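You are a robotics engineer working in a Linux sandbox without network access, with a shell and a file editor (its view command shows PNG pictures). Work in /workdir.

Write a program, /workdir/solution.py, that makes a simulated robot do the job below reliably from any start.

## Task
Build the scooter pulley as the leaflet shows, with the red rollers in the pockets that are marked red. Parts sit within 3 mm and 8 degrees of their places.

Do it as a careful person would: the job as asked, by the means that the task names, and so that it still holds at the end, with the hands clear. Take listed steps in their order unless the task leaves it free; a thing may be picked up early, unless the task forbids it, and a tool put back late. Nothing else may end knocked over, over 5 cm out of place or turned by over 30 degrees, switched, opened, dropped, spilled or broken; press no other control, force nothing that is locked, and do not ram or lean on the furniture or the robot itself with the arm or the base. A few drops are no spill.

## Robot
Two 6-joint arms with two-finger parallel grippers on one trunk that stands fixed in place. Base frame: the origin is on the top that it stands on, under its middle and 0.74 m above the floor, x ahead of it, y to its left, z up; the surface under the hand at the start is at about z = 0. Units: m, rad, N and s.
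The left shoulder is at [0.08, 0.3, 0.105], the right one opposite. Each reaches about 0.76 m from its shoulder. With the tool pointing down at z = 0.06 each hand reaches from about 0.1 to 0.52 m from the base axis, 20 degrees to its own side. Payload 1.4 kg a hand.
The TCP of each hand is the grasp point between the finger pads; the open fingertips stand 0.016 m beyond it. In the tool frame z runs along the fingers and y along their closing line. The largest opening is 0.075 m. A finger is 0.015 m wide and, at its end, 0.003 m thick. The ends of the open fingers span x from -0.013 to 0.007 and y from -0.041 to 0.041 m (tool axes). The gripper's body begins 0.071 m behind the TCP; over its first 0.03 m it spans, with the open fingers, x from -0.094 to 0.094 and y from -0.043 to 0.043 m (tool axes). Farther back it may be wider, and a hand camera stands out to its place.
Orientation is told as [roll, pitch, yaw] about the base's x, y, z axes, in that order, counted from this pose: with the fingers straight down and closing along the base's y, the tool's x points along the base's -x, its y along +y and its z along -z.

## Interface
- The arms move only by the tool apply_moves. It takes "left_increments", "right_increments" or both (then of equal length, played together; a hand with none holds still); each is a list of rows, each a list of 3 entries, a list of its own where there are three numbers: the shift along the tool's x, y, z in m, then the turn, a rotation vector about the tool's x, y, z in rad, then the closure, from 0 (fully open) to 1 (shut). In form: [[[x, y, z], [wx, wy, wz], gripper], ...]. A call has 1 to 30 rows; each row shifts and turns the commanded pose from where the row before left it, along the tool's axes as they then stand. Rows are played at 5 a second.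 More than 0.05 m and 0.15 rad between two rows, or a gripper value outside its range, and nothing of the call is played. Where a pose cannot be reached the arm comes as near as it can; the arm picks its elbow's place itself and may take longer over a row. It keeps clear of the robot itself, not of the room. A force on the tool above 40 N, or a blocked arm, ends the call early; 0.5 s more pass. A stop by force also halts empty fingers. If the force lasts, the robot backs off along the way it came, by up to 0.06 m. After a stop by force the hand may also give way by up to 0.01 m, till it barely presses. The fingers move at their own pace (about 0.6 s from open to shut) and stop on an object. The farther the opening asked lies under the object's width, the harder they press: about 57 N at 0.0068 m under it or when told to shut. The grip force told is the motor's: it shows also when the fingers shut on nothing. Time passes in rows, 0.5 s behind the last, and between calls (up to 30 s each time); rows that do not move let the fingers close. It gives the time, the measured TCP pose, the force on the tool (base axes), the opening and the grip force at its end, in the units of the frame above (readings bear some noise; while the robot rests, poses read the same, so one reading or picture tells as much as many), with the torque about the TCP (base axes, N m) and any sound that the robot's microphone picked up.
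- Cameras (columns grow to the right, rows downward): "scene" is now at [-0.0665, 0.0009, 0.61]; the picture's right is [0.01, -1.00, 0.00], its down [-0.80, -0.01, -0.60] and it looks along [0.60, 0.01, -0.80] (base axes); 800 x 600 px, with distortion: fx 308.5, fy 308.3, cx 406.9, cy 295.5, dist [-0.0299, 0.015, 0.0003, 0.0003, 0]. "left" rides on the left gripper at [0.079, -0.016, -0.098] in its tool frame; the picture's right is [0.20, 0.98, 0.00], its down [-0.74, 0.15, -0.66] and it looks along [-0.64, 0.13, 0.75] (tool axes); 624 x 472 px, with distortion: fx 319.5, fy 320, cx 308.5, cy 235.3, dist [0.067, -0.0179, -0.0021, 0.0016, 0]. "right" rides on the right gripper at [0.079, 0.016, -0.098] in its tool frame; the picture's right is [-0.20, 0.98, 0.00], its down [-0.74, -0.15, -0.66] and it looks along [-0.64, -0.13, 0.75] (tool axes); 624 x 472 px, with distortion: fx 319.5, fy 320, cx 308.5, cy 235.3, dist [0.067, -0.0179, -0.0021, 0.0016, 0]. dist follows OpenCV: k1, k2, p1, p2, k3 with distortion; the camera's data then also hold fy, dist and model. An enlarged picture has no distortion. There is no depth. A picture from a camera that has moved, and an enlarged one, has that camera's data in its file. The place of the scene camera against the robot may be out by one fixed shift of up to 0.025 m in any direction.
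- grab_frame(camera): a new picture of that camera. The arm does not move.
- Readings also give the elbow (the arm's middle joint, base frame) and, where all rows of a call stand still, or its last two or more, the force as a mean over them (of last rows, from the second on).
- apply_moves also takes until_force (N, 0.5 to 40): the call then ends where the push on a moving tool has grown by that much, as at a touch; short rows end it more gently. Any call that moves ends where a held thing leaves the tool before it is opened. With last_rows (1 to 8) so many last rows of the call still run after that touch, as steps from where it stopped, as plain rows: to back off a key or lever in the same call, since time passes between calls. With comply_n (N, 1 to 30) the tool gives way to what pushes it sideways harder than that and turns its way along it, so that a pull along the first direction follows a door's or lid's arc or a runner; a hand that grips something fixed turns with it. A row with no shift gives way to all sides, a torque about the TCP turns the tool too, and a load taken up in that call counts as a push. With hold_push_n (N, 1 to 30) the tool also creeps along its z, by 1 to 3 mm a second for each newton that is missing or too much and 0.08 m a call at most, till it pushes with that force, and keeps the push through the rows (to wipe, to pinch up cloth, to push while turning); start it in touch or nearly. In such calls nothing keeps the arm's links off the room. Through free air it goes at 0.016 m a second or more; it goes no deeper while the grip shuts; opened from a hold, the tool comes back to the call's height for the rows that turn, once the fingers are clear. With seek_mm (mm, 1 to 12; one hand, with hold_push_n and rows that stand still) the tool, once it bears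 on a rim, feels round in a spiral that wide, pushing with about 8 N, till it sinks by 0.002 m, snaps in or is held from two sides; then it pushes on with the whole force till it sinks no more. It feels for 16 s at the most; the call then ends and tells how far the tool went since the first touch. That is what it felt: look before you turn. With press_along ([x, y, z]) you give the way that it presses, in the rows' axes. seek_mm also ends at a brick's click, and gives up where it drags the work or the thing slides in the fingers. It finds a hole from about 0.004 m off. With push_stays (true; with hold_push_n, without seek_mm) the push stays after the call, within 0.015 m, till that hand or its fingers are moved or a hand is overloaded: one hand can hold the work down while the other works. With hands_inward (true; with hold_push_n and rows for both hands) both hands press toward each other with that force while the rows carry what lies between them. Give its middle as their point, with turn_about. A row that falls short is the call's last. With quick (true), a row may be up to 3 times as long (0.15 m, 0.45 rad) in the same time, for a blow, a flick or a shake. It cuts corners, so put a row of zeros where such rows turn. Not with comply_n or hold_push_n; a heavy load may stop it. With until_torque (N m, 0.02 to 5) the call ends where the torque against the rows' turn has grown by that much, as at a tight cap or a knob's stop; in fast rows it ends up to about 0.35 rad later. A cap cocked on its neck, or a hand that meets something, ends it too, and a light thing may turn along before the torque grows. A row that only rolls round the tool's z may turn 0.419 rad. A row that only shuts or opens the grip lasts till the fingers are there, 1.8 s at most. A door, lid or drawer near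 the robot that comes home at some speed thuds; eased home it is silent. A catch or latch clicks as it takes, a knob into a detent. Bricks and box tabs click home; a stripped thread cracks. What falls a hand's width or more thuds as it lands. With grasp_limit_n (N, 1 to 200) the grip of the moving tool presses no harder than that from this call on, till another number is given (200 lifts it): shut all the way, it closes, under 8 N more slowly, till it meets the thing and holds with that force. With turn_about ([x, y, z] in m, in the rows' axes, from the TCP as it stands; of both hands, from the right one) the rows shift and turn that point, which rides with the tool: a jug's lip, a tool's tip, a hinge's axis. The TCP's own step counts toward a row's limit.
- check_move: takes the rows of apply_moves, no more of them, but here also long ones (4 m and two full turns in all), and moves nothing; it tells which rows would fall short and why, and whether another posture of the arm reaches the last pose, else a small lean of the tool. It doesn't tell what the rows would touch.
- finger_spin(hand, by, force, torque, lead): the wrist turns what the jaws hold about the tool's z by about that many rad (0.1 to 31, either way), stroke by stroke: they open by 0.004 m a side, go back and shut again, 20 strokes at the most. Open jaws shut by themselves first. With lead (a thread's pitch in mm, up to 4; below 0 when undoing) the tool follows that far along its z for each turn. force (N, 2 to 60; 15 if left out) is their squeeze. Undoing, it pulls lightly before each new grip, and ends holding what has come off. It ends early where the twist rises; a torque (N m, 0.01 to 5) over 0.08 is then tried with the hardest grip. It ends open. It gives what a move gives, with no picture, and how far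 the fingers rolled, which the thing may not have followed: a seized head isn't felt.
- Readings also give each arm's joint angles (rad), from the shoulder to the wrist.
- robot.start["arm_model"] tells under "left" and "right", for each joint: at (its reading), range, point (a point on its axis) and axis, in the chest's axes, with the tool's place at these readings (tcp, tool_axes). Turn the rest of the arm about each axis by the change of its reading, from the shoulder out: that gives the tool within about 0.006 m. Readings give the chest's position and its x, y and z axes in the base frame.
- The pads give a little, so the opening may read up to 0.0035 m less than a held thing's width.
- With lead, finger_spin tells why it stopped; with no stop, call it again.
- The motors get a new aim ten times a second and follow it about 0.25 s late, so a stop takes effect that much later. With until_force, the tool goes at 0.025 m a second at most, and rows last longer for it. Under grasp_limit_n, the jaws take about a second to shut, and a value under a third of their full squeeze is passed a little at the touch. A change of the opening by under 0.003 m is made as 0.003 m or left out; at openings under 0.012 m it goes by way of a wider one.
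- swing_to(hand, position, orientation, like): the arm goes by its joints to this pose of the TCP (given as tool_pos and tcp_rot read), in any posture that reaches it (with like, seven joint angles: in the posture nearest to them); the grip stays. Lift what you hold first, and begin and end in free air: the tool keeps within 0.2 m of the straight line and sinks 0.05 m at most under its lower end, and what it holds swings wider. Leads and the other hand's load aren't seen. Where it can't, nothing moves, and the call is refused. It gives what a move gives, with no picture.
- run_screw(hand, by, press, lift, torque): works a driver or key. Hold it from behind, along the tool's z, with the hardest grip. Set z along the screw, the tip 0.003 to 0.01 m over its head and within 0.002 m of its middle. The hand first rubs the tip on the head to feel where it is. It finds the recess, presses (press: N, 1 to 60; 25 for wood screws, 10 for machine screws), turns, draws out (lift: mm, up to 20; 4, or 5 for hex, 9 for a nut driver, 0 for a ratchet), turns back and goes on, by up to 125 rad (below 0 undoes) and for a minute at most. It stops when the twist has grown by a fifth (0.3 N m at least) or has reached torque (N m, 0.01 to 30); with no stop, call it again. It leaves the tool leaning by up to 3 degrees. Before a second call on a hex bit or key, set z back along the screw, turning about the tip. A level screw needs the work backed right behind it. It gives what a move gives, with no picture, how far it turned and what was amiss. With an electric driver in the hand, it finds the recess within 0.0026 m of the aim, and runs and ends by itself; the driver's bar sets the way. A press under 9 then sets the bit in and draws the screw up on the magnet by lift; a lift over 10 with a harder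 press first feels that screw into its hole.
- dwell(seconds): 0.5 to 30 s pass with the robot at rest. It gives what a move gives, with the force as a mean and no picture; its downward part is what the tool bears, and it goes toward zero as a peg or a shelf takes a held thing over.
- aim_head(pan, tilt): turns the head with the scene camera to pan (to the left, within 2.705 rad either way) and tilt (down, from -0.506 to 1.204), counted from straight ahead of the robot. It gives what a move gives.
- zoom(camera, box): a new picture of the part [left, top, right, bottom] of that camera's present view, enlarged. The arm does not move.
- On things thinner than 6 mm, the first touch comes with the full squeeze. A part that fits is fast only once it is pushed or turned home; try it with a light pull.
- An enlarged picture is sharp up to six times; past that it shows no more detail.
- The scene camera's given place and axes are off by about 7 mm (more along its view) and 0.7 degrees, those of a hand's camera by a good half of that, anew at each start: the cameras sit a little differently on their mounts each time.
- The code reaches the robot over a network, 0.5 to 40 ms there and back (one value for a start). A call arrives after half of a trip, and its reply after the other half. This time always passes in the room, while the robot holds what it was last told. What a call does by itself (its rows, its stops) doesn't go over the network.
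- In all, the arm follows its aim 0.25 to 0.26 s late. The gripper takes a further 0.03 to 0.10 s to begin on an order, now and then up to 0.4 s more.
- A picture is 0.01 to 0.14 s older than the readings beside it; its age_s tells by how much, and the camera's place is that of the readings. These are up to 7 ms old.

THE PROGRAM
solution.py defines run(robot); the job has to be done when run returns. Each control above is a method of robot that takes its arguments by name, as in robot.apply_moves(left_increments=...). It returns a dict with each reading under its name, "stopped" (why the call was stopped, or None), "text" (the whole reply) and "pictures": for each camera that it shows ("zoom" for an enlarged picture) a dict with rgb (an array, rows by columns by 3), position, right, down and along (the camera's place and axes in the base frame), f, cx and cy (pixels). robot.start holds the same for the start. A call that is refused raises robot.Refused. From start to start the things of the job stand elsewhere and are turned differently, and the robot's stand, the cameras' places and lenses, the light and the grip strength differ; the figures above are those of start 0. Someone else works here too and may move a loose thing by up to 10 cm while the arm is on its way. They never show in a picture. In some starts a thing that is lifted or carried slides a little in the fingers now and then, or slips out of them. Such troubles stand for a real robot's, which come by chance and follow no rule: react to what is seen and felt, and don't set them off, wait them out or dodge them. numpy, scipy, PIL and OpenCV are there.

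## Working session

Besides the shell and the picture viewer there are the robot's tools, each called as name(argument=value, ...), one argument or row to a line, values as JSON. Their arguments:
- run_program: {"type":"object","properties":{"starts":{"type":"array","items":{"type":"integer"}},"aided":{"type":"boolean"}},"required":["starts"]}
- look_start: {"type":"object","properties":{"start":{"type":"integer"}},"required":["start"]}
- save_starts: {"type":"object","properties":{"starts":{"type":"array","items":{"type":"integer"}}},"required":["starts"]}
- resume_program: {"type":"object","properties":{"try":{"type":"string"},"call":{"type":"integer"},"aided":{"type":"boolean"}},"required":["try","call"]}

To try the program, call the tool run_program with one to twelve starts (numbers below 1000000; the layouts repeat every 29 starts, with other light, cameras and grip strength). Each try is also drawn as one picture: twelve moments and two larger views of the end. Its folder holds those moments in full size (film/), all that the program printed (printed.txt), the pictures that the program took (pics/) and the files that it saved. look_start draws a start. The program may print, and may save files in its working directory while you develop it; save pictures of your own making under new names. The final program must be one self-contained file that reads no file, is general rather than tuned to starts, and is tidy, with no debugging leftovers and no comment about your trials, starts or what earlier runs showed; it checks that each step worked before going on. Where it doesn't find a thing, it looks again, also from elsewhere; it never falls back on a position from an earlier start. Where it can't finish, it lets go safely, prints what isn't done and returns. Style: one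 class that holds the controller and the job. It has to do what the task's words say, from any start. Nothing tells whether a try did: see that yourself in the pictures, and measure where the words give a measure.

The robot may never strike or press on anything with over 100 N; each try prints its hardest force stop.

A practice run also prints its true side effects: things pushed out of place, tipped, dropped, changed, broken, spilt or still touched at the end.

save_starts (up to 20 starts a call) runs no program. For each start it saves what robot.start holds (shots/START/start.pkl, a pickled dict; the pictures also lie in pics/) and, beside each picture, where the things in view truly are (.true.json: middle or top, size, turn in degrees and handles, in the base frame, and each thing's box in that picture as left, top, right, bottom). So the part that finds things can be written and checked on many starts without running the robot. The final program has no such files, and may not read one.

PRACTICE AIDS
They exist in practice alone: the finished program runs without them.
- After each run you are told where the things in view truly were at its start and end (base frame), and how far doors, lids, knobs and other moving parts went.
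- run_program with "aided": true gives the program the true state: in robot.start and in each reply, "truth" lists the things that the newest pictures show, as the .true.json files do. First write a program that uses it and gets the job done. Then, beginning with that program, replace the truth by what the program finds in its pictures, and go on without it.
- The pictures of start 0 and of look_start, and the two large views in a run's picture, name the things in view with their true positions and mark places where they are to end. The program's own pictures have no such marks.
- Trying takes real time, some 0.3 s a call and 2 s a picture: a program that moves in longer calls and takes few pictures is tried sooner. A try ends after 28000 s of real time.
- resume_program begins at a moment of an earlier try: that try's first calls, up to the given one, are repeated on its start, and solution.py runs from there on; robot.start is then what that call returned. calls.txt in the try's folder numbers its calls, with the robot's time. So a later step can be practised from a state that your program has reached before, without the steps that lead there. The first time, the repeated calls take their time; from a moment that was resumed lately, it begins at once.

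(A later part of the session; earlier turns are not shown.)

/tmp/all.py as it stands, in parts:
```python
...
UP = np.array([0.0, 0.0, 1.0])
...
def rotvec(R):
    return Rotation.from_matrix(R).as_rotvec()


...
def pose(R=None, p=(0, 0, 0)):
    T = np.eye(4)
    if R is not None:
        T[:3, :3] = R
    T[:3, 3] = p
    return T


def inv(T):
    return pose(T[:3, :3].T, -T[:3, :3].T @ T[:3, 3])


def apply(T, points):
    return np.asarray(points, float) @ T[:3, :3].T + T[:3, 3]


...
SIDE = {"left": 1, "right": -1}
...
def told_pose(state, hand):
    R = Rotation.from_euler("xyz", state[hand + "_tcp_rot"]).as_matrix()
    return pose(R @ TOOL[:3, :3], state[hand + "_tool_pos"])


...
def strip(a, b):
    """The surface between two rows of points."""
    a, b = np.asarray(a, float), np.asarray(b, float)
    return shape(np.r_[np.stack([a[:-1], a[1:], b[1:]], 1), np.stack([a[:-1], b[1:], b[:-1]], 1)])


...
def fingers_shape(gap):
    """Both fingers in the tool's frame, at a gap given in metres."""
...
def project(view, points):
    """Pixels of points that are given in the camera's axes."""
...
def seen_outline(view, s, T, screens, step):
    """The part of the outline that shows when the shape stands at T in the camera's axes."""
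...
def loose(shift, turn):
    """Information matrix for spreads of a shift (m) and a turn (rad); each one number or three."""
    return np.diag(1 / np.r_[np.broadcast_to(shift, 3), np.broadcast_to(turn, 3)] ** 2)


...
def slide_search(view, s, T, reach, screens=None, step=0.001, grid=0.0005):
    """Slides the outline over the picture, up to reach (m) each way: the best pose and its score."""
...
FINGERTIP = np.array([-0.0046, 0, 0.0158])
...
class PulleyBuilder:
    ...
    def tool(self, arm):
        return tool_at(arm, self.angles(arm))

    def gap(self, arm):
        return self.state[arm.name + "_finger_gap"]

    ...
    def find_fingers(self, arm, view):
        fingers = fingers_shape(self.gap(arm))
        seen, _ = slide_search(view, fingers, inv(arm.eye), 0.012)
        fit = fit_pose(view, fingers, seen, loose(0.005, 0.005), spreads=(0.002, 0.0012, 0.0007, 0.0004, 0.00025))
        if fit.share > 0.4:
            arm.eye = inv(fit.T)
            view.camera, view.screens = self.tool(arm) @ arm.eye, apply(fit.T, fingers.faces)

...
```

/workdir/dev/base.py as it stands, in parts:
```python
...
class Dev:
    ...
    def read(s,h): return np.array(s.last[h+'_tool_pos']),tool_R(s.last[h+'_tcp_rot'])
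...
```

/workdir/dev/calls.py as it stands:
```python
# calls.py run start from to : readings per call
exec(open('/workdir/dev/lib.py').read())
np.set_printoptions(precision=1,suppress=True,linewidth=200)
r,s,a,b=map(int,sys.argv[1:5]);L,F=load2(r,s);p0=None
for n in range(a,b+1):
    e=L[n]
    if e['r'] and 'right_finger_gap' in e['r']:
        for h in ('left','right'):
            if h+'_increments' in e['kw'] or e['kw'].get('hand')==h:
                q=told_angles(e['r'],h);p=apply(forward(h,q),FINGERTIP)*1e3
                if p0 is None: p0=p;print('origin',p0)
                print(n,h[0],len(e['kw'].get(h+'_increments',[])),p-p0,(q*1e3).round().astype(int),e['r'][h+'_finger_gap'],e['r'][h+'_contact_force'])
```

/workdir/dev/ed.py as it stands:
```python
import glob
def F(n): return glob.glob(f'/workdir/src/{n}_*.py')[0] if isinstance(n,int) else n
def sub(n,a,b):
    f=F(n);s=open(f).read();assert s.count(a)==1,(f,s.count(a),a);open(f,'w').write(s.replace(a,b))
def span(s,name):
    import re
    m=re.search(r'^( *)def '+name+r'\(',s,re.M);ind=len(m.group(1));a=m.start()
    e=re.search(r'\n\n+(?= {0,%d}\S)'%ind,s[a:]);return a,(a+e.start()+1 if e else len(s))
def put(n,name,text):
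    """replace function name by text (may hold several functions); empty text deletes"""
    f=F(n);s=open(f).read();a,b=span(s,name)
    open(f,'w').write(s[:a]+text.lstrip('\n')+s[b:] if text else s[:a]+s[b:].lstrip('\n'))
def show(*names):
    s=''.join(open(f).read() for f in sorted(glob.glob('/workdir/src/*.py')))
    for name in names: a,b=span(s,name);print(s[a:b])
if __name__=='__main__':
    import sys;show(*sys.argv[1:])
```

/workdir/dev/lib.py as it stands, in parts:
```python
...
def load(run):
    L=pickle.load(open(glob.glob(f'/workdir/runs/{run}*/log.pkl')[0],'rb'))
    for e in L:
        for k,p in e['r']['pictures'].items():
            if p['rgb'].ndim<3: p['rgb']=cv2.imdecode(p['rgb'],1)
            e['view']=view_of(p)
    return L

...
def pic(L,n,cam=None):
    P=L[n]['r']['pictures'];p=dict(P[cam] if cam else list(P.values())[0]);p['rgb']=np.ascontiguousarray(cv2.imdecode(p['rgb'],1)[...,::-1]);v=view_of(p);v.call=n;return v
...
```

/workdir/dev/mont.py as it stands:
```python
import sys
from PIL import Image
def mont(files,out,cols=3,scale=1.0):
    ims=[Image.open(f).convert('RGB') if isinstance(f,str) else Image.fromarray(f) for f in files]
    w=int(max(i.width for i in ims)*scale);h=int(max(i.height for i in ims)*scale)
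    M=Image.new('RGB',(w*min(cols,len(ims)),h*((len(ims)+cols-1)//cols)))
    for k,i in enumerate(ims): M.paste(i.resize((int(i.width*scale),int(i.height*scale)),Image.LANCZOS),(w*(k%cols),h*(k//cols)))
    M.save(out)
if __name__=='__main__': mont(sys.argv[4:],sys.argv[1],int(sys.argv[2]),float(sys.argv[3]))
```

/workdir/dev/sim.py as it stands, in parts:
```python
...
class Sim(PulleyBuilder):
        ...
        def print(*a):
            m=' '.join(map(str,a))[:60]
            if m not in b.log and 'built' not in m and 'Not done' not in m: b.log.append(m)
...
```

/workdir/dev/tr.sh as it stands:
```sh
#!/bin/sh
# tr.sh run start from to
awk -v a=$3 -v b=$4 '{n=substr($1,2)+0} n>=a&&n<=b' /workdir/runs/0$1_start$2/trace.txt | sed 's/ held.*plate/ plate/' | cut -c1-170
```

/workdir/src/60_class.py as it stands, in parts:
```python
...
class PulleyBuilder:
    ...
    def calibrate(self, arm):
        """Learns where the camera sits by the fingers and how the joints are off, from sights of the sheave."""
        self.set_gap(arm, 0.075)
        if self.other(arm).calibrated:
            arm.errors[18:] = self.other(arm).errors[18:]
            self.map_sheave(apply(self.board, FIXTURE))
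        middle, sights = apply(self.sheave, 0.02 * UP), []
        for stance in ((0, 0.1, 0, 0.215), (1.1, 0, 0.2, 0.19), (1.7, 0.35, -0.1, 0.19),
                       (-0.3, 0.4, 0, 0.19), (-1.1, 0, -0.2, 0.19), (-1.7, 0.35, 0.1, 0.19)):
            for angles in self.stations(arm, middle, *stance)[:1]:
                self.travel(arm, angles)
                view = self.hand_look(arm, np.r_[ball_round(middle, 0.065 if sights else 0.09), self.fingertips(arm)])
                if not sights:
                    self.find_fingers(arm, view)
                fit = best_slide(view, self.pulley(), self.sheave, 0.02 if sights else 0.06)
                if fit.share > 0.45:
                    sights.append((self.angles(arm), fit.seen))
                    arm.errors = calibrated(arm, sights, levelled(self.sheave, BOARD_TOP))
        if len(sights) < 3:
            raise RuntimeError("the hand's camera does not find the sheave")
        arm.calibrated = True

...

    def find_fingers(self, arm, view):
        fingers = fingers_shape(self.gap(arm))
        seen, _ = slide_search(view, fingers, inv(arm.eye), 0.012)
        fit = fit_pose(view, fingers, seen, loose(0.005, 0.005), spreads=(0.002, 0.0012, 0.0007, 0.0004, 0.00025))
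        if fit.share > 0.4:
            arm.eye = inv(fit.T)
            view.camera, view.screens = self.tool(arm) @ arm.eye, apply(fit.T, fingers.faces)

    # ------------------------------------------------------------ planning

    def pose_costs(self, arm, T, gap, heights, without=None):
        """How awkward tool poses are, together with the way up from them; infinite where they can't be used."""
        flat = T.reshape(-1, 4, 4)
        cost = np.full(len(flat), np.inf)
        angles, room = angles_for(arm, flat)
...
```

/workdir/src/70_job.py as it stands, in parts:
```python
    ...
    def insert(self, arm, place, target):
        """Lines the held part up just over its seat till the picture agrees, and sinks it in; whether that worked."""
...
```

run_program(
  starts=[31,32,33,34,35,36,37,38,39,40,41,42],
  aided=true,
)

```text
start 31: the program ran to its end; ended at 447 s after 205 calls; force stops 0; side effects: none; picture: runs/031_start31/film.png
truly, at the start (base frame, m): red roller middle [0.281, 0.131, 0.024], turned -50.0 degrees; yellow roller middle [0.472, 0.293, 0.024], turned -50.0 degrees; red roller middle [0.239, 0.096, 0.024], turned -50.0 degrees; yellow roller middle [0.514, 0.329, 0.024], turned -50.0 degrees; red roller middle [0.197, 0.06, 0.024], turned -50.0 degrees; yellow roller middle [0.556, 0.364, 0.024], turned -50.0 degrees; pulley boss middle [0.386, 0.008, 0.029], turned -102.0 degrees; ramp plate middle [0.633, 0.272, 0.03], turned -140.0 degrees; guide shoe middle [0.432, 0.055, 0.023], turned -140.0 degrees; guide shoe middle [0.504, 0.069, 0.023], turned -173.0 degrees; guide shoe middle [0.274, -0.108, 0.023], turned -169.0 degrees; pulley sheave middle [0.419, 0.162, 0.037], turned -140.0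 degrees; pulley board middle [0.432, 0.147, 0.015], turned -140.0 degrees; leaflet middle [0.596, -0.047, 0.133], turned -140.0 degrees
truly, at the end (base frame, m): red roller middle [0.281, 0.131, 0.024], turned -50.0 degrees; yellow roller middle [0.472, 0.293, 0.024], turned -50.0 degrees; red roller middle [0.239, 0.096, 0.024], turned -50.0 degrees; yellow roller middle [0.514, 0.329, 0.024], turned -50.0 degrees; red roller middle [0.197, 0.06, 0.024], turned -50.0 degrees; yellow roller middle [0.556, 0.364, 0.024], turned -50.0 degrees; pulley boss middle [0.39, 0.005, 0.029], turned -101.0 degrees; ramp plate middle [0.633, 0.272, 0.03], turned -140.0 degrees; guide shoe middle [0.432, 0.055, 0.023], turned -140.0 degrees; guide shoe middle [0.504, 0.069, 0.023], turned -173.0 degrees; guide shoe middle [0.274, -0.108, 0.023], turned -169.0 degrees
[43] Setback: the fingers did not get the boss
[58] Setback: the fingers did not get the boss
[72] Setback: the fingers did not get the boss
[86] Setback: the fingers did not get the boss
[101] Setback: the fingers did not get the boss
[116] Setback: the fingers did not get the boss
[130] Setback: the fingers did not get the boss
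[147] Setback: the fingers did not get the boss
[161] Setback: the fingers did not get the boss
[175] Setback: the fingers did not get the boss
[189] Setback: the fingers did not get the boss
[203] Setback: the fingers did not get the boss
[203] Stopped: the fingers did not get the boss
[203] Not done: boss, red roller, yellow roller, ramp plate, guide shoe

start 32: the program ran to its end; ended at 745 s after 413 calls; force stops 0; side effects: none; picture: runs/031_start32/film.png
truly, at the start (base frame, m): red roller middle [0.27, 0.136, 0.024], turned -47.0 degrees; yellow roller middle [0.453, 0.306, 0.024], turned -47.0 degrees; red roller middle [0.23, 0.099, 0.024], turned -47.0 degrees; yellow roller middle [0.494, 0.344, 0.024], turned -47.0 degrees; red roller middle [0.189, 0.061, 0.024], turned -47.0 degrees; yellow roller middle [0.534, 0.381, 0.024], turned -47.0 degrees; pulley boss middle [0.368, 0.04, 0.029], turned -26.0 degrees; ramp plate middle [0.616, 0.293, 0.03], turned -137.0 degrees; guide shoe middle [0.337, -0.05, 0.023], turned -169.0 degrees; guide shoe middle [0.451, 0.007, 0.023], turned 166.0 degrees; guide shoe middle [0.249, -0.088, 0.023], turned 155.0 degrees; pulley sheave middle [0.406, 0.173, 0.037], turned -137.0 degrees; pulley board middle [0.42, 0.159, 0.015], turned -137.0 degrees; leaflet middle [0.559, -0.064, 0.133], turned -138.0 degrees
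truly, at the end (base frame, m): yellow roller middle [0.41, 0.149, 0.034], turned -82.0 degrees; yellow roller middle [0.382, 0.183, 0.034], turned 158.0 degrees; yellow roller middle [0.426, 0.189, 0.034], turned 40.0 degrees; pulley boss middle [0.406, 0.174, 0.029], turned -33.0 degrees; ramp plate middle [0.406, 0.174, 0.051], turned -22.0 degrees; guide shoe middle [0.391, 0.136, 0.049], turned -112.0 degrees; guide shoe middle [0.446, 0.179, 0.049], turned 7.0 degrees; guide shoe middle [0.381, 0.206, 0.049], turned 128.0 degrees
[104] Setback: a move ended early: stopped in row 7 (left hand): the held thing left the tool; the commanded p
[196] Setback: a move ended early: stopped in row 9 (left hand): the held thing left the tool; the commanded p
[235] Setback: a move ended early: stopped in row 16 (left hand): the held thing left the tool; the commanded 
[316] Setback: the guide shoe is no longer where it was seen
[411] The pulley is built.

start 33: the program ran to its end; ended at 480 s after 297 calls; force stops 0; side effects: none; picture: runs/031_start33/film.png
truly, at the start (base frame, m): red roller middle [0.252, 0.12, 0.024], turned -1.0 degrees; yellow roller middle [0.257, 0.37, 0.024], turned -1.0 degrees; red roller middle [0.251, 0.065, 0.024], turned -1.0 degrees; yellow roller middle [0.259, 0.425, 0.024], turned -1.0 degrees; red roller middle [0.25, 0.01, 0.024], turned -1.0 degrees; yellow roller middle [0.26, 0.48, 0.024], turned -1.0 degrees; pulley boss middle [0.41, 0.401, 0.029], turned -145.0 degrees; ramp plate middle [0.38, 0.478, 0.03], turned -91.0 degrees; guide shoe middle [0.418, 0.093, 0.023], turned -96.0 degrees; guide shoe middle [0.471, 0.204, 0.023], turned -92.0 degrees; guide shoe middle [0.404, 0.015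, 0.023], turned 122.0 degrees; pulley sheave middle [0.32, 0.244, 0.037], turned -91.0 degrees; pulley board middle [0.34, 0.243, 0.015], turned -91.0 degrees
truly, at the end (base frame, m): yellow roller middle [0.297, 0.232, 0.034], turned 27.0 degrees; yellow roller middle [0.342, 0.23, 0.034], turned -33.0 degrees; pulley boss middle [0.32, 0.244, 0.029], turned -146.0 degrees; ramp plate middle [0.321, 0.245, 0.051], turned -93.0 degrees; guide shoe middle [0.342, 0.278, 0.049], turned 57.0 degrees; guide shoe middle [0.339, 0.208, 0.049], turned -63.0 degrees; guide shoe middle [0.281, 0.246, 0.049], turned 177.0 degrees
[293] The pulley is built.

start 34: the program ran to its end; ended at 536 s after 317 calls; force stops 0; side effects: none; picture: runs/031_start34/film.png
truly, at the start (base frame, m): red roller middle [0.278, 0.125, 0.024], turned -46.0 degrees; yellow roller middle [0.456, 0.3, 0.024], turned -46.0 degrees; red roller middle [0.238, 0.087, 0.024], turned -46.0 degrees; yellow roller middle [0.496, 0.339, 0.024], turned -46.0 degrees; red roller middle [0.199, 0.048, 0.024], turned -46.0 degrees; yellow roller middle [0.535, 0.377, 0.024], turned -46.0 degrees; pulley boss middle [0.485, 0.22, 0.029], turned 75.0 degrees; ramp plate middle [0.619, 0.291, 0.03], turned -136.0 degrees; guide shoe middle [0.617, 0.181, 0.023], turned -7.0 degrees; guide shoe middle [0.446, -0.002, 0.023], turned -179.0 degrees; guide shoe middle [0.212, -0.027, 0.023], turned 91.0 degrees; pulley sheave middle [0.413, 0.166, 0.037], turned -136.0 degrees; pulley board middle [0.427, 0.152, 0.015], turned -136.0 degrees; leaflet middle [0.628, -0.019, 0.133], turned -136.0 degrees
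truly, at the end (base frame, m): yellow roller middle [0.417, 0.141, 0.034], turned -78.0 degrees; yellow roller middle [0.431, 0.183, 0.034], turned 41.0 degrees; yellow roller middle [0.387, 0.174, 0.034], turned 163.0 degrees; pulley boss middle [0.412, 0.166, 0.029], turned 76.0 degrees; ramp plate middle [0.413, 0.165, 0.051], turned -137.0 degrees; guide shoe middle [0.452, 0.175, 0.049], turned 13.0 degrees; guide shoe middle [0.385, 0.196, 0.049], turned 133.0 degrees; guide shoe middle [0.4, 0.127, 0.049], turned -108.0 degrees
[315] The pulley is built.

start 35: the program ran to its end; ended at 1144 s after 718 calls; force stops 7, the hardest at 42 N; side effects: none; picture: runs/031_start35/film.png
truly, at the start (base frame, m): red roller middle [0.207, 0.149, 0.024], turned 2.0 degrees; yellow roller middle [0.197, 0.399, 0.024], turned 2.0 degrees; red roller middle [0.209, 0.094, 0.024], turned 2.0 degrees; yellow roller middle [0.195, 0.454, 0.024], turned 2.0 degrees; red roller middle [0.211, 0.039, 0.024], turned 2.0 degrees; yellow roller middle [0.193, 0.509, 0.024], turned 2.0 degrees; pulley boss middle [0.42, 0.165, 0.029], turned -43.0 degrees; ramp plate middle [0.313, 0.514, 0.03], turned -88.0 degrees; guide shoe middle [0.332, 0.188, 0.023], turned -24.0 degrees; guide shoe middle [0.347, 0.398, 0.023], turned -155.0 degrees; guide shoe middle [0.405, 0.053, 0.023], turned -43.0 degrees; pulley sheave middle [0.267, 0.277, 0.037], turned -88.0 degrees; pulley board middle [0.287, 0.278, 0.015], turned -88.0 degrees; leaflet middle [0.542, 0.288, 0.133], turned -88.0 degrees
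truly, at the end (base frame, m): red roller middle [0.256, 0.256, 0.041], turned -110.0 degrees; yellow roller middle [0.28, 0.256, 0.034], turned -60.0 degrees; red roller middle [0.293, 0.279, 0.034], turned 2.0 degrees; yellow roller middle [0.241, 0.279, 0.034], turned 1.0 degrees; red roller middle [0.254, 0.3, 0.034], turned 121.0 degrees; yellow roller middle [0.28, 0.301, 0.034], turned -117.0 degrees; pulley boss middle [0.267, 0.278, 0.029], turned -47.0 degrees; ramp plate middle [0.342, 0.111, 0.023], turned -151.0 degrees; guide shoe middle [0.332, 0.188, 0.023], turned -24.0 degrees; guide shoe middle [0.347, 0.399, 0.023], turned -155.0 degrees; guide shoe middle [0.405, 0.054, 0.023], turned -43.0 degrees; pulley sheave middle [0.267, 0.278, 0.037], turned -119.0 degrees; pulley board middle [0.287, 0.278, 0.015], turned -88.0 degrees
[299] Setback: a move ended early: stopped in row 5 (left hand): the force on the tool passed its limit at 41 
[367] Setback: a move ended early: stopped in row 5 (left hand): the force on the tool passed its limit at 40 
[433] Setback: a move ended early: stopped in row 5 (left hand): the force on the tool passed its limit at 41 
[498] Setback: a move ended early: stopped in row 5 (left hand): the force on the tool passed its limit at 41 
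[567] Setback: a move ended early: stopped in row 5 (left hand): the force on the tool passed its limit at 42 
[646] Setback: a move ended early: stopped in row 7 (left hand): the force on the tool passed its limit at 40 
[705] Setback: a move ended early: stopped in row 7 (left hand): the force on the tool passed its limit at 41 
[705] Stopped: a move ended early: stopped in row 7 (left hand): the force on the tool passed its limit at 41 
[705] Not done: ramp plate, guide shoe, guide shoe, guide shoe

start 36: the program ran to its end; ended at 586 s after 337 calls; force stops 0; side effects: none; picture: runs/031_start36/film.png
truly, at the start (base frame, m): red roller middle [0.262, 0.093, 0.024], turned -43.0 degrees; yellow roller middle [0.434, 0.274, 0.024], turned -43.0 degrees; red roller middle [0.225, 0.053, 0.024], turned -43.0 degrees; yellow roller middle [0.472, 0.315, 0.024], turned -43.0 degrees; red roller middle [0.187, 0.013, 0.024], turned -43.0 degrees; yellow roller middle [0.509, 0.355, 0.024], turned -43.0 degrees; pulley boss middle [0.313, 0.041, 0.029], turned 162.0 degrees; ramp plate middle [0.597, 0.272, 0.03], turned -133.0 degrees; guide shoe middle [0.563, 0.101, 0.023], turned -84.0 degrees; guide shoe middle [0.358, -0.088, 0.023], turned -43.0 degrees; guide shoe middle [0.276, -0.139, 0.023], turned 39.0 degrees; pulley sheave middle [0.396, 0.139, 0.037], turned -133.0 degrees; pulley board middle [0.41, 0.125, 0.015], turned -133.0 degrees; leaflet middle [0.595, -0.05, 0.133], turned -133.0 degrees
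truly, at the end (base frame, m): yellow roller middle [0.402, 0.114, 0.034], turned -73.0 degrees; yellow roller middle [0.414, 0.158, 0.034], turned 46.0 degrees; yellow roller middle [0.371, 0.146, 0.034], turned 166.0 degrees; pulley boss middle [0.395, 0.139, 0.029], turned 163.0 degrees; ramp plate middle [0.395, 0.139, 0.051], turned -15.0 degrees; guide shoe middle [0.385, 0.1, 0.049], turned -105.0 degrees; guide shoe middle [0.367, 0.167, 0.049], turned 135.0 degrees; guide shoe middle [0.434, 0.149, 0.049], turned 15.0 degrees
[334] The pulley is built.

start 37: the program ran to its end; ended at 529 s after 306 calls; force stops 0; side effects: none; picture: runs/031_start37/film.png
truly, at the start (base frame, m): red roller middle [0.252, 0.085, 0.024], turned -42.0 degrees; yellow roller middle [0.419, 0.271, 0.024], turned -42.0 degrees; red roller middle [0.215, 0.045, 0.024], turned -42.0 degrees; yellow roller middle [0.456, 0.312, 0.024], turned -42.0 degrees; red roller middle [0.179, 0.004, 0.024], turned -42.0 degrees; yellow roller middle [0.493, 0.353, 0.024], turned -42.0 degrees; pulley boss middle [0.273, -0.018, 0.029], turned 173.0 degrees; ramp plate middle [0.582, 0.273, 0.03], turned -132.0 degrees; guide shoe middle [0.527, 0.075, 0.023], turned 93.0 degrees; guide shoe middle [0.332, 0.004, 0.023], turned 93.0 degrees; guide shoe middle [0.316, -0.12, 0.023], turned -91.0 degrees; pulley sheave middle [0.384, 0.135, 0.037], turned -132.0 degrees; pulley board middle [0.399, 0.121, 0.015], turned -132.0 degrees; leaflet middle [0.575, -0.066, 0.133], turned -132.0 degrees
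truly, at the end (base frame, m): yellow roller middle [0.391, 0.11, 0.034], turned -70.0 degrees; yellow roller middle [0.359, 0.14, 0.034], turned 168.0 degrees; yellow roller middle [0.401, 0.154, 0.034], turned 48.0 degrees; pulley boss middle [0.384, 0.134, 0.029], turned 177.0 degrees; ramp plate middle [0.384, 0.135, 0.051], turned -12.0 degrees; guide shoe middle [0.422, 0.147, 0.049], turned 17.0 degrees; guide shoe middle [0.354, 0.162, 0.049], turned 138.0 degrees; guide shoe middle [0.375, 0.095, 0.049], turned -102.0 degrees
[304] The pulley is built.

start 38: the program ran to its end; ended at 679 s after 437 calls; force stops 0; side effects: none; picture: runs/031_start38/film.png
truly, at the start (base frame, m): red roller middle [0.209, 0.144, 0.024], turned 1.0 degrees; yellow roller middle [0.206, 0.394, 0.024], turned 1.0 degrees; red roller middle [0.21, 0.089, 0.024], turned 1.0 degrees; yellow roller middle [0.205, 0.449, 0.024], turned 1.0 degrees; red roller middle [0.21, 0.034, 0.024], turned 1.0 degrees; yellow roller middle [0.204, 0.504, 0.024], turned 1.0 degrees; pulley boss middle [0.401, 0.251, 0.029], turned -136.0 degrees; ramp plate middle [0.325, 0.506, 0.03], turned -89.0 degrees; guide shoe middle [0.353, 0.323, 0.023], turned -107.0 degrees; guide shoe middle [0.364, 0.198, 0.023], turned 90.0 degrees; guide shoe middle [0.246, 0.011, 0.023], turned -35.0 degrees; pulley sheave middle [0.272, 0.27, 0.037], turned -89.0 degrees; pulley board middle [0.292, 0.27, 0.015], turned -89.0 degrees
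truly, at the end (base frame, m): yellow roller middle [0.295, 0.258, 0.034], turned -27.0 degrees; yellow roller middle [0.27, 0.295, 0.034], turned 94.0 degrees; pulley boss middle [0.272, 0.27, 0.029], turned -132.0 degrees; ramp plate middle [0.272, 0.271, 0.051], turned -86.0 degrees; guide shoe middle [0.232, 0.268, 0.049], turned -176.0 degrees; guide shoe middle [0.29, 0.306, 0.049], turned 63.0 degrees; guide shoe middle [0.294, 0.237, 0.049], turned -57.0 degrees; pulley sheave middle [0.272, 0.27, 0.037], turned -87.0 degrees
[42] Setback: a move ended early: stopped in row 19 (left hand): the held thing left the tool; the commanded p
[47] Setback: the boss is not at its seat
[353] Setback: the guide shoe is no longer where it was seen
[433] The pulley is built.

start 39: the program ran to its end; ended at 490 s after 289 calls; force stops 0; side effects: none; picture: runs/031_start39/film.png
truly, at the start (base frame, m): red roller middle [0.215, 0.148, 0.024], turned -1.0 degrees; yellow roller middle [0.218, 0.398, 0.024], turned -1.0 degrees; red roller middle [0.214, 0.093, 0.024], turned -1.0 degrees; yellow roller middle [0.219, 0.453, 0.024], turned -1.0 degrees; red roller middle [0.213, 0.038, 0.024], turned -1.0 degrees; yellow roller middle [0.22, 0.508, 0.024], turned -1.0 degrees; pulley boss middle [0.384, 0.33, 0.029], turned 143.0 degrees; ramp plate middle [0.34, 0.506, 0.03], turned -91.0 degrees; guide shoe middle [0.394, 0.121, 0.023], turned -50.0 degrees; guide shoe middle [0.41, 0.184, 0.023], turned -128.0 degrees; guide shoe middle [0.296, 0.014, 0.023], turned 10.0 degrees; pulley sheave middle [0.282, 0.272, 0.037], turned -91.0 degrees; pulley board middle [0.302, 0.272, 0.015], turned -91.0 degrees
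truly, at the end (base frame, m): yellow roller middle [0.281, 0.297, 0.034], turned 92.0 degrees; yellow roller middle [0.26, 0.259, 0.034], turned -152.0 degrees; yellow roller middle [0.305, 0.259, 0.034], turned -30.0 degrees; pulley boss middle [0.281, 0.272, 0.029], turned 140.0 degrees; ramp plate middle [0.281, 0.271, 0.051], turned -90.0 degrees; guide shoe middle [0.302, 0.237, 0.049], turned -60.0 degrees; guide shoe middle [0.302, 0.306, 0.049], turned 60.0 degrees; guide shoe middle [0.241, 0.272, 0.049], turned 180.0 degrees; pulley sheave middle [0.282, 0.271, 0.037], turned -90.0 degrees
[79] Setback: the red roller is no longer where it was seen
[286] The pulley is built.

start 40: the program ran to its end; ended at 550 s after 317 calls; force stops 0; side effects: none; picture: runs/031_start40/film.png
truly, at the start (base frame, m): red roller middle [0.236, 0.08, 0.024], turned -43.0 degrees; yellow roller middle [0.407, 0.263, 0.024], turned -43.0 degrees; red roller middle [0.198, 0.04, 0.024], turned -43.0 degrees; yellow roller middle [0.445, 0.303, 0.024], turned -43.0 degrees; red roller middle [0.161, 0.0, 0.024], turned -43.0 degrees; yellow roller middle [0.482, 0.343, 0.024], turned -43.0 degrees; pulley boss middle [0.462, 0.024, 0.029], turned -158.0 degrees; ramp plate middle [0.57, 0.261, 0.03], turned -133.0 degrees; guide shoe middle [0.392, -0.034, 0.023], turned -143.0 degrees; guide shoe middle [0.44, 0.208, 0.023], turned 17.0 degrees; guide shoe middle [0.214, -0.103, 0.023], turned -171.0 degrees; pulley sheave middle [0.369, 0.127, 0.037], turned -133.0 degrees; pulley board middle [0.384, 0.113, 0.015], turned -133.0 degrees; leaflet middle [0.578, -0.055, 0.133], turned -135.0 degrees
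truly, at the end (base frame, m): yellow roller middle [0.386, 0.146, 0.034], turned 49.0 degrees; yellow roller middle [0.344, 0.132, 0.034], turned 166.0 degrees; yellow roller middle [0.377, 0.103, 0.034], turned -73.0 degrees; pulley boss middle [0.369, 0.127, 0.029], turned -161.0 degrees; ramp plate middle [0.369, 0.127, 0.051], turned -132.0 degrees; guide shoe middle [0.361, 0.088, 0.049], turned -102.0 degrees; guide shoe middle [0.339, 0.155, 0.049], turned 138.0 degrees; guide shoe middle [0.408, 0.14, 0.049], turned 17.0 degrees
[314] The pulley is built.

start 41: the program ran to its end; ended at 718 s after 427 calls; force stops 0; side effects: none; picture: runs/031_start41/film.png
truly, at the start (base frame, m): red roller middle [0.27, 0.143, 0.024], turned -51.0 degrees; yellow roller middle [0.463, 0.302, 0.024], turned -51.0 degrees; red roller middle [0.228, 0.108, 0.024], turned -51.0 degrees; yellow roller middle [0.506, 0.337, 0.024], turned -51.0 degrees; red roller middle [0.185, 0.073, 0.024], turned -51.0 degrees; yellow roller middle [0.548, 0.372, 0.024], turned -51.0 degrees; pulley boss middle [0.486, 0.254, 0.029], turned -74.0 degrees; ramp plate middle [0.625, 0.279, 0.03], turned -141.0 degrees; guide shoe middle [0.48, 0.078, 0.023], turned 50.0 degrees; guide shoe middle [0.537, 0.159, 0.023], turned -33.0 degrees; guide shoe middle [0.292, -0.048, 0.023], turned -155.0 degrees; pulley sheave middle [0.408, 0.172, 0.037], turned -141.0 degrees; pulley board middle [0.421, 0.157, 0.015], turned -141.0 degrees; leaflet middle [0.583, -0.04, 0.133], turned -141.0 degrees
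truly, at the end (base frame, m): yellow roller middle [0.413, 0.147, 0.034], turned -83.0 degrees; yellow roller middle [0.385, 0.182, 0.034], turned 157.0 degrees; yellow roller middle [0.429, 0.188, 0.034], turned -143.0 degrees; pulley boss middle [0.409, 0.172, 0.029], turned -78.0 degrees; ramp plate middle [0.409, 0.172, 0.051], turned -143.0 degrees; guide shoe middle [0.393, 0.136, 0.049], turned -113.0 degrees; guide shoe middle [0.449, 0.177, 0.049], turned 7.0 degrees; guide shoe middle [0.385, 0.204, 0.049], turned 127.0 degrees
[98] Setback: the red roller is no longer where it was seen
[377] Setback: the guide shoe does not go into its seat
[425] The pulley is built.

start 42: the program ran to its end; ended at 514 s after 313 calls; force stops 0; side effects: none; picture: runs/031_start42/film.png
truly, at the start (base frame, m): red roller middle [0.294, 0.116, 0.024], turned -48.0 degrees; yellow roller middle [0.481, 0.282, 0.024], turned -48.0 degrees; red roller middle [0.253, 0.08, 0.024], turned -48.0 degrees; yellow roller middle [0.522, 0.319, 0.024], turned -48.0 degrees; red roller middle [0.212, 0.043, 0.024], turned -48.0 degrees; yellow roller middle [0.563, 0.355, 0.024], turned -48.0 degrees; pulley boss middle [0.492, 0.009, 0.029], turned 124.0 degrees; ramp plate middle [0.643, 0.265, 0.03], turned -138.0 degrees; guide shoe middle [0.625, 0.137, 0.023], turned -125.0 degrees; guide shoe middle [0.408, -0.049, 0.023], turned -12.0 degrees; guide shoe middle [0.195, -0.058, 0.023], turned -121.0 degrees; pulley sheave middle [0.431, 0.15, 0.037], turned -138.0 degrees; pulley board middle [0.444, 0.135, 0.015], turned -138.0 degrees; leaflet middle [0.613, -0.055, 0.133], turned -138.0 degrees
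truly, at the end (base frame, m): yellow roller middle [0.406, 0.159, 0.034], turned -20.0 degrees; yellow roller middle [0.451, 0.167, 0.034], turned -140.0 degrees; yellow roller middle [0.435, 0.124, 0.034], turned 99.0 degrees; pulley boss middle [0.431, 0.15, 0.029], turned 142.0 degrees; ramp plate middle [0.431, 0.15, 0.051], turned -20.0 degrees; guide shoe middle [0.405, 0.181, 0.049], turned 130.0 degrees; guide shoe middle [0.47, 0.157, 0.049], turned 10.0 degrees; guide shoe middle [0.417, 0.113, 0.049], turned -110.0 degrees
[310] The pulley is built.
```

```bash
cd /workdir; cp -r src bak/src_031; sh dev/tr.sh 31 31 0 75; python dev/calls.py 31 31 28 58
```

```text
[9] survey ram0.74 red0.81 red0.50 red0.49 yel0.82 yel0.81 yel0.80 gui0.81 gui0.75 gui0.75 bos0.74
[38] sight bos0.79[-147.6,59.0,16.6]/0
[43] Setback: the fingers did not get the boss
[49] survey ram0.73 red0.79 red0.50 red0.47 yel0.82 yel0.81 yel0.80 gui0.83 gui0.74 gui0.72 bos0.74
[53] sight bos0.81[-148.5,61.0,15.6]/1
[58] Setback: the fingers did not get the boss
[63] survey ram0.73 red0.81 red0.51 red0.51 yel0.82 yel0.81 yel0.80 gui0.83 gui0.76 gui0.73 bos0.73
[67] sight bos0.80[-151.1,56.9,15.1]/1
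[72] Setback: the fingers did not get the boss
origin [422.7 176.7 105.3]
28 l 0 [0. 0. 0.] [ -325   492  -361  -145  -201 -1155] 0.0749 [-0.3, 0.0, -0.3]
29 l 2 [ 0.9 -0.6 -2.3] [ -326   501  -365  -145  -201 -1159] 0.0749 [-1.7, 0.3, -0.4]
31 l 12 [-26.7 -14.    5.1] [ -576    12   328  -688   160 -1518] 0.0749 [1.8, 0.3, 1.3]
32 l 0 [-26.6 -13.2   4.3] [ -574    12   331  -691   160 -1517] 0.0749 [0.0, 0.1, 0.0]
33 l 2 [-26.3 -12.2  -3.9] [ -574    26   347  -707   166 -1525] 0.0749 [0.7, -0.3, 1.6]
35 l 9 [ -32.1 -174.1   -0.8] [ -908   654  -546  -170   221 -1370] 0.0361 [-0.8, 2.3, -0.6]
36 l 0 [ -31.1 -174.     0.7] [ -906   654  -552  -168   221 -1370] 0.0361 [-0.4, -1.0, 0.0]
37 l 5 [ -32.5 -170.8  -30. ] [ -904   700  -506  -199   221 -1370] 0.0361 [-0.8, 0.4, 0.6]
39 l 5 [ -31.2 -172.5  -57.9] [ -906   784  -534  -199   227 -1344] 0.0361 [2.1, -3.0, 0.7]
40 l 2 [ -31.5 -172.2  -57.8] [ -906   784  -534  -197   227 -1344] 0.0 [0.5, 0.3, -0.4]
41 l 2 [ -31.9 -171.7  -58.1] [ -906   784  -533  -196   227 -1342] 0.0 [-0.4, -0.1, -0.1]
42 l 2 [ -32.2 -171.3  -58. ] [ -906   784  -533  -194   227 -1342] 0.0061 [-0.6, 0.6, -0.6]
43 l 4 [ -32.8 -170.5  -29. ] [ -906   791  -660   -70   227 -1344] 0.0061 [-2.4, 2.4, -0.2]
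44 l 30 [-203.4  193.7    1.1] [ 408 -305  513 -286  -35 -199] 0.0061 [1.2, -0.2, 0.8]
45 l 21 [-463.9  344.     3.9] [2002 -293  508 -550   -2    0] 0.0061 [0.8, 0.4, -0.8]
46 l 0 [-463.5  344.1    3.9] [2000 -293  508 -550   -2   -2] 0.0061 [0.7, 0.1, 0.0]
50 l 26 [ -42.8 -171.6    1.2] [-553  447 -210 -377 -252 1756] 0.0361 [-1.7, 1.0, 0.2]
51 l 0 [ -42.9 -171.5    2. ] [-553  445 -210 -377 -252 1754] 0.0361 [-0.5, 0.6, 0.6]
52 l 5 [ -43.8 -173.   -30.3] [-557  508 -183 -410 -252 1756] 0.0361 [-0.8, 1.3, -0.2]
54 l 9 [ -44.7 -175.   -56.9] [-557  609 -236 -388 -262 1648] 0.0361 [-0.3, 1.5, 1.1]
55 l 2 [ -45.7 -175.3  -58.6] [-557  607 -224 -398 -267 1651] 0.0 [1.3, 0.4, 1.1]
56 l 2 [ -44.9 -174.8  -58.4] [-555  607 -225 -398 -267 1651] 0.0 [0.4, -0.4, 0.8]
57 l 2 [ -44.9 -174.8  -58.4] [-555  607 -225 -398 -267 1651] 0.0061 [0.5, 1.0, 0.4]
58 l 5 [ -44.9 -173.9  -30.5] [-553  600 -325 -285 -267 1649] 0.0061 [0.7, 0.2, 0.2]
```

```bash
cd /workdir && cat > dev/t_eye.py <<'E'
# finger fit (hand-eye) in all logged runs
exec(open('/workdir/dev/lib.py').read())
np.set_printoptions(precision=1,suppress=True,linewidth=200)
if not os.path.exists('/tmp/eyes.pkl'):
    out=[]
    for path in sorted(glob.glob('/workdir/runs/0[1-9]*/log2.pkl')):
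        name=path.split('/')[-2]
        if int(name[:3])<17: continue
        L=pickle.load(open(path,'rb'))[0];st=L[0]['r'];done=set()
        for n,e in enumerate(L):
            if not e['r']: continue
            if 'left_finger_gap' in e['r']: last=e['r']
            h=e['kw'].get('camera')
            if e['name']=='zoom' and h in SIDE and h not in done and not any(o['name'][4:]==name[4:] and o['h']==h for o in out):
                done.add(h);out.append(dict(name=name,h=h,pic=e['r']['pictures']['zoom'],gap=last[h+'_finger_gap'],eye=inv(told_pose(st,h))@pic(L,0,h).told))
    pickle.dump(out,open('/tmp/eyes.pkl','wb'))
ims=[]
for o in pickle.load(open('/tmp/eyes.pkl','rb')):
    v=pic({0:dict(r=dict(pictures={'zoom':o['pic']}))},0);arm=Record(eye=o['eye']);got=[]
    _fp=fit_pose
    def fit_pose(*a,**k): got.append(_fp(*a,**k));return got[-1]
    PulleyBuilder.find_fingers(Record(gap=lambda a:o['gap'],tool=lambda a:np.eye(4)),arm,v);fit_pose=_fp
    d=o['eye']@inv(arm.eye)
    print(o['name'][9:],o['h'][0],'%.2f'%max(g.share for g in got),(apply(d,FINGERTIP)-FINGERTIP)*1e3,np.degrees(rotvec(d[:3,:3])),end=' | ')
    if o['name'][9:] in sys.argv[1:]:
        im=v.rgb.copy();p,_=seen_outline(v,fingers_shape(o['gap']),inv(arm.eye),None,.001)
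        for u,w in np.round(project(v,apply(inv(arm.eye),p))).astype(int): im[w,u]=(0,255,0)
        ims.append(im)
if ims: cv2.imwrite('/tmp/m.png',np.hstack(ims)[...,::-1])
E
python dev/t_eye.py 31 32
```

```text
Traceback (most recent call last):
  File "/workdir/dev/t_eye.py", line 22, in <module>
    PulleyBuilder.find_fingers(Record(gap=lambda a:o['gap'],tool=lambda a:np.eye(4)),arm,v);fit_pose=_fp
    ~~~~~~~~~~~~~~~~~~~~~~~~~~^^^^^^^^^^^^^^^^^^^^^^^^^^^^^^^^^^^^^^^^^^^^^^^^^^^^^^^^^^^^^
  File "/tmp/all.py", line 1741, in find_fingers
    fingers = fingers_shape(self.gap(arm))
  File "/tmp/all.py", line 333, in fingers_shape
    pieces += [path([root, tip, heel, back]), path([tip, outer_tip, knee, outer_root]), fan([root, tip, heel, back]),
               ~~~~^^^^^^^^^^^^^^^^^^^^^^^^^
TypeError: 'str' object is not callable
```

View /tmp/m.png

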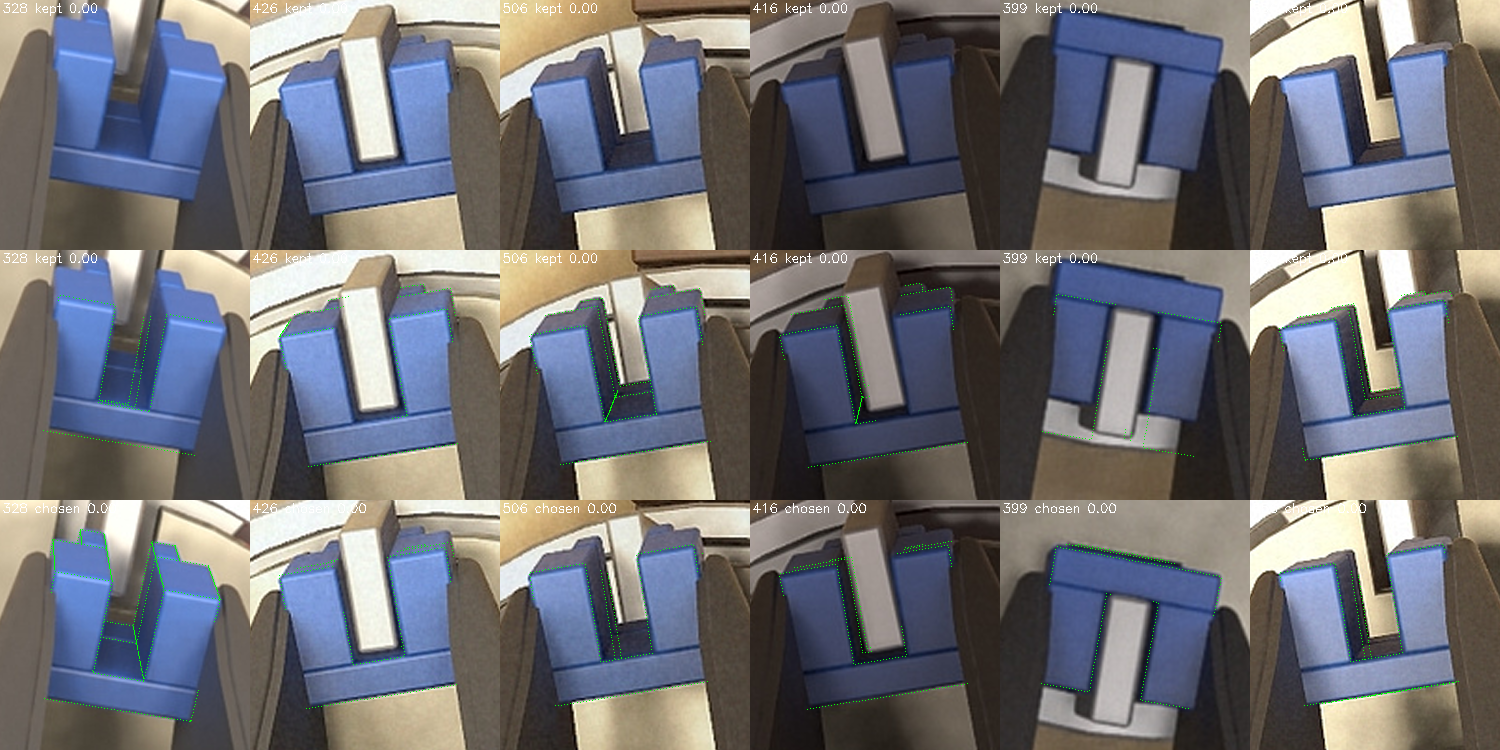

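```bash
cd /workdir && sed -i 's/for path in/for pth in/; s/name=path/name=pth/; s/open(path/open(pth/' dev/t_eye.py && python dev/t_eye.py 31 32
```

```text
0 l 0.71 [-0.   3.4  0.3] [-0.2  0.  -0.1] | 2 l 0.74 [4.1 2.2 1.9] [-0.2 -0.3 -0.2] | 3 l 0.69 [ 6.1 -0.7 -3.1] [-0.2 -0.1  0.1] | 16 r 0.75 [13.3  2.1 -3.7] [ 0.  -0.2  0.1] | 4 l 0.77 [5.6 2.7 2.4] [-0.1  0.1  0.1] | 5 l 0.68 [ 5.6  0.1 -4.2] [-0.4 -0.2  0. ] | 6 l 0.71 [ 3.5 -1.5  5.7] [-0.2 -0.4 -0.1] | 6 r 0.74 [ 5.  -2.3 -2.1] [ 0.3 -0.1  0.2] | 9 l 0.77 [ 4.6  0.5 -2.3] [-0.2 -0.3 -0.1] | 10 l 0.73 [11.   1.  -8.1] [-0.4 -0.3 -0.2] | 11 l 0.71 [ 3.9 -3.1 -1.4] [-0.1 -0.4  0.2] | 12 l 0.73 [-1.9  1.6  1. ] [-0.2 -0.2 -0.3] | 13 l 0.69 [ 7.1  5.1 -1.3] [-0.5 -0.3  0.2] | 13 r 0.75 [10.8 -5.  -6.5] [ 0.2 -0.   0.1] | 14 l 0.72 [4.1 0.9 1.6] [-0.3  0.  -0.1] | 15 l 0.68 [10.3  2.6 -6.4] [ 0.1 -0.  -0.3] | 17 l 0.74 [-3.  -0.5  2.9] [ 0.2 -0.2 -0.2] | 18 l 0.78 [ 3.1  1.3 -2.2] [ 0.2 -0.3 -0.1] | 7 l 0.66 [ 8.3 -3.9 -3.1] [ 0.1 -0.1 -0.2] | 8 l 0.77 [-1.4  1.7  4.6] [ 0.1 -0.3 -0.1] | 0 r 0.74 [ 2.2  0.9 -2.4] [ 0.1 -0.1  0.2] | 19 l 0.70 [-8.2  5.5 10.6] [-0.1 -0.2 -0.1] | 2 r 0.70 [-0.3 -1.8  4.1] [-0.  -0.4 -0. ] | 19 r 0.76 [10.2 -3.  -1.2] [ 0.1 -0.4  0.1] | 20 l 0.73 [-2.   6.   5.8] [-0.1 -0.2 -0.2] | 21 l 0.67 [3.6 3.6 2.2] [-0.3 -0.4 -0.2] | 22 r 0.82 [11.8 -1.4 -5. ] [ 0.1 -0.2 -0. ] | 23 l 0.81 [ 3.4  1.2 -4.6] [-0.  -0.3 -0.2] | 24 l 0.77 [ 5.   1.9 -2.3] [-0.1 -0.2 -0.3] | 25 r 0.80 [ 7.2 -2.1 -6.5] [ 0.1 -0.2  0.7] | 26 r 0.82 [-3.  -2.7 -2.6] [ 0.1 -0.2  0.2] | 26 l 0.68 [ 7.   2.2 -8.1] [-0.2 -0.2  0.1] | 27 r 0.73 [-3.7  4.  10.2] [ 0.2 -0.3  0.1] | 28 l 0.73 [ 9.3 -2.4 -9.7] [-0.2 -0.2 -0.4] | 1 l 0.67 [ 7.8  1.2 -5.4] [-0.1 -0.3 -0.3] | 1 r 0.76 [ 4.4 -1.2 -1.2] [ 0.1 -0.4  0.3] | 27 l 0.75 [1.7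 4.3 3.2] [-0.1 -0.2 -0.2] | 25 l 0.74 [ 1.7 -0.1 -0.2] [-0.5 -0.2 -0.3] | 56 l 0.70 [ 2.2  2.4 -4.7] [-0.1 -0.4 -0.3] | 56 r 0.74 [10.3  0.7 -3.1] [ 0.1 -0.2  0.1] | 30 r 0.79 [2.5 1.6 8.3] [-0.1  0.2  0.5] | 30 l 0.69 [ 6.6  7.6 -1.9] [-0.9 -0.3 -0.1] | 54 r 0.74 [ 7.3 -2.7  2.4] [-0.   0.2  0.2] | 54 l 0.68 [3.9 1.9 2.5] [-0.3 -0.1 -0. ] | 51 r 0.81 [ 6.5  0.6 -7. ] [ 0.2 -0.5  0.2] | 53 l 0.77 [ 3.5  2.5 -3.5] [ 0.1 -0.2 -0.1] | 57 l 0.77 [ 7.   2.1 -0.3] [-0.2 -0.1 -0.2] | 83 r 0.81 [1.4 1.2 2.7] [ 0.1 -0.4  0.1] | 83 l 0.71 [ 3.5  3.1 -1.7] [-0.1 -0.1 -0.2] | 31 l 0.38 [ 0. -0. -0.] [0. 0. 0.] | 32 l 0.75 [ 5.   0.1 -6.5] [-0.2 -0.  -0.3] | 33 l 0.78 [  5.3   2.4 -10. ] [-0.2 -0.3 -0.6] | 34 l 0.69 [ 9.6  1.6 -4.6] [-0.3 -0.4 -0.1] | 35 l 0.73 [1.  1.9 8.7] [-0.1 -0.2 -0.1] | 36 l 0.78 [1.8 3.2 2.4] [-0.3 -0.  -0.3] | 37 l 0.72 [ 7.1  4.4 -3.2] [-0.8 -0.3  0.1] | 38 l 0.68 [ 1.9  1.5 -0.2] [ 0.1 -0.3 -0.3] | 39 l 0.71 [-0.9  1.2  0.7] [ 0.1 -0.1 -0.4] | 40 l 0.68 [ 6.1 -0.1 -6.9] [ 0.1 -0.1 -0.2] | 41 l 0.75 [ 4.3  2.3 -2.7] [-0.1 -0.2 -0.1] | 42 l 0.74 [ 5.7 -0.3 -3.8] [ 0.1 -0.2 -0.2] | 
```

```bash
cd /workdir && cat > /tmp/e.py <<'E'
import sys;sys.path.insert(0,'dev')
from ed import *
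put(60,'find_fingers','''    def find_fingers(self, arm, view):
        """Learns from a picture of the open fingers where the camera sits; whether they showed well enough."""
        fingers, told = fingers_shape(self.gap(arm)), inv(arm.eye)
        slides = [slide_search(view, fingers, pose(told[:3, :3], farther * told[:3, 3]), 0.028, grid=0.0008)
                  for farther in np.linspace(0.85, 1.15, 13)]
        fits = [fit_pose(view, fingers, seen, loose(0.005, 0.005), spreads=(0.002, 0.0012, 0.0007, 0.0004, 0.00025))
                for seen, _ in sorted(slides, key=lambda found: -found[1])[:3]]
        fit = max(fits, key=lambda fit: fit.share)
        if fit.share < 0.55:
            return False
        arm.eye = inv(fit.T)
        view.camera, view.screens = self.tool(arm) @ arm.eye, apply(fit.T, fingers.faces)
        return True
''')
sub(60,'''        middle, sights = apply(self.sheave, 0.02 * UP), []
''','''        middle, sights, fingers_found = apply(self.sheave, 0.02 * UP), [], False
''')
sub(60,'''                if not sights:
                    self.find_fingers(arm, view)
''','''                fingers_found = fingers_found or self.find_fingers(arm, view)
''')
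sub(60,'''        if len(sights) < 3:
            raise RuntimeError("the hand's camera does not find the sheave")
''','''        if len(sights) < 3 or not fingers_found:
            raise RuntimeError("the hand's camera does not find the sheave and the fingers")
''')
E
python dev/t_eye.py | tr '|' '\n' > /tmp/old.txt; python /tmp/e.py; time python dev/t_eye.py 31 32 | tr '|' '\n' > /tmp/new.txt; python - <<'E'
import re,numpy as np
for a,b in zip(open('/tmp/old.txt'),open('/tmp/new.txt')):
    x,y=(np.array(re.findall(r'-?\d+\.\d*',s),float) for s in(a,b))
    if len(x) and (np.abs(x-y)[1:4].max()>.3 or abs(x[0]-y[0])>.015): print(a.strip(),'->',b.strip())
E
```

```text
31 l 0.38 [ 0. -0. -0.] [0. 0. 0.] -> 31 l 0.71 [ 10.2   3.4 -14.1] [-0.6 -0.2 -0.1]
real	0m23.473s
user	0m23.160s
sys	0m1.717s
```

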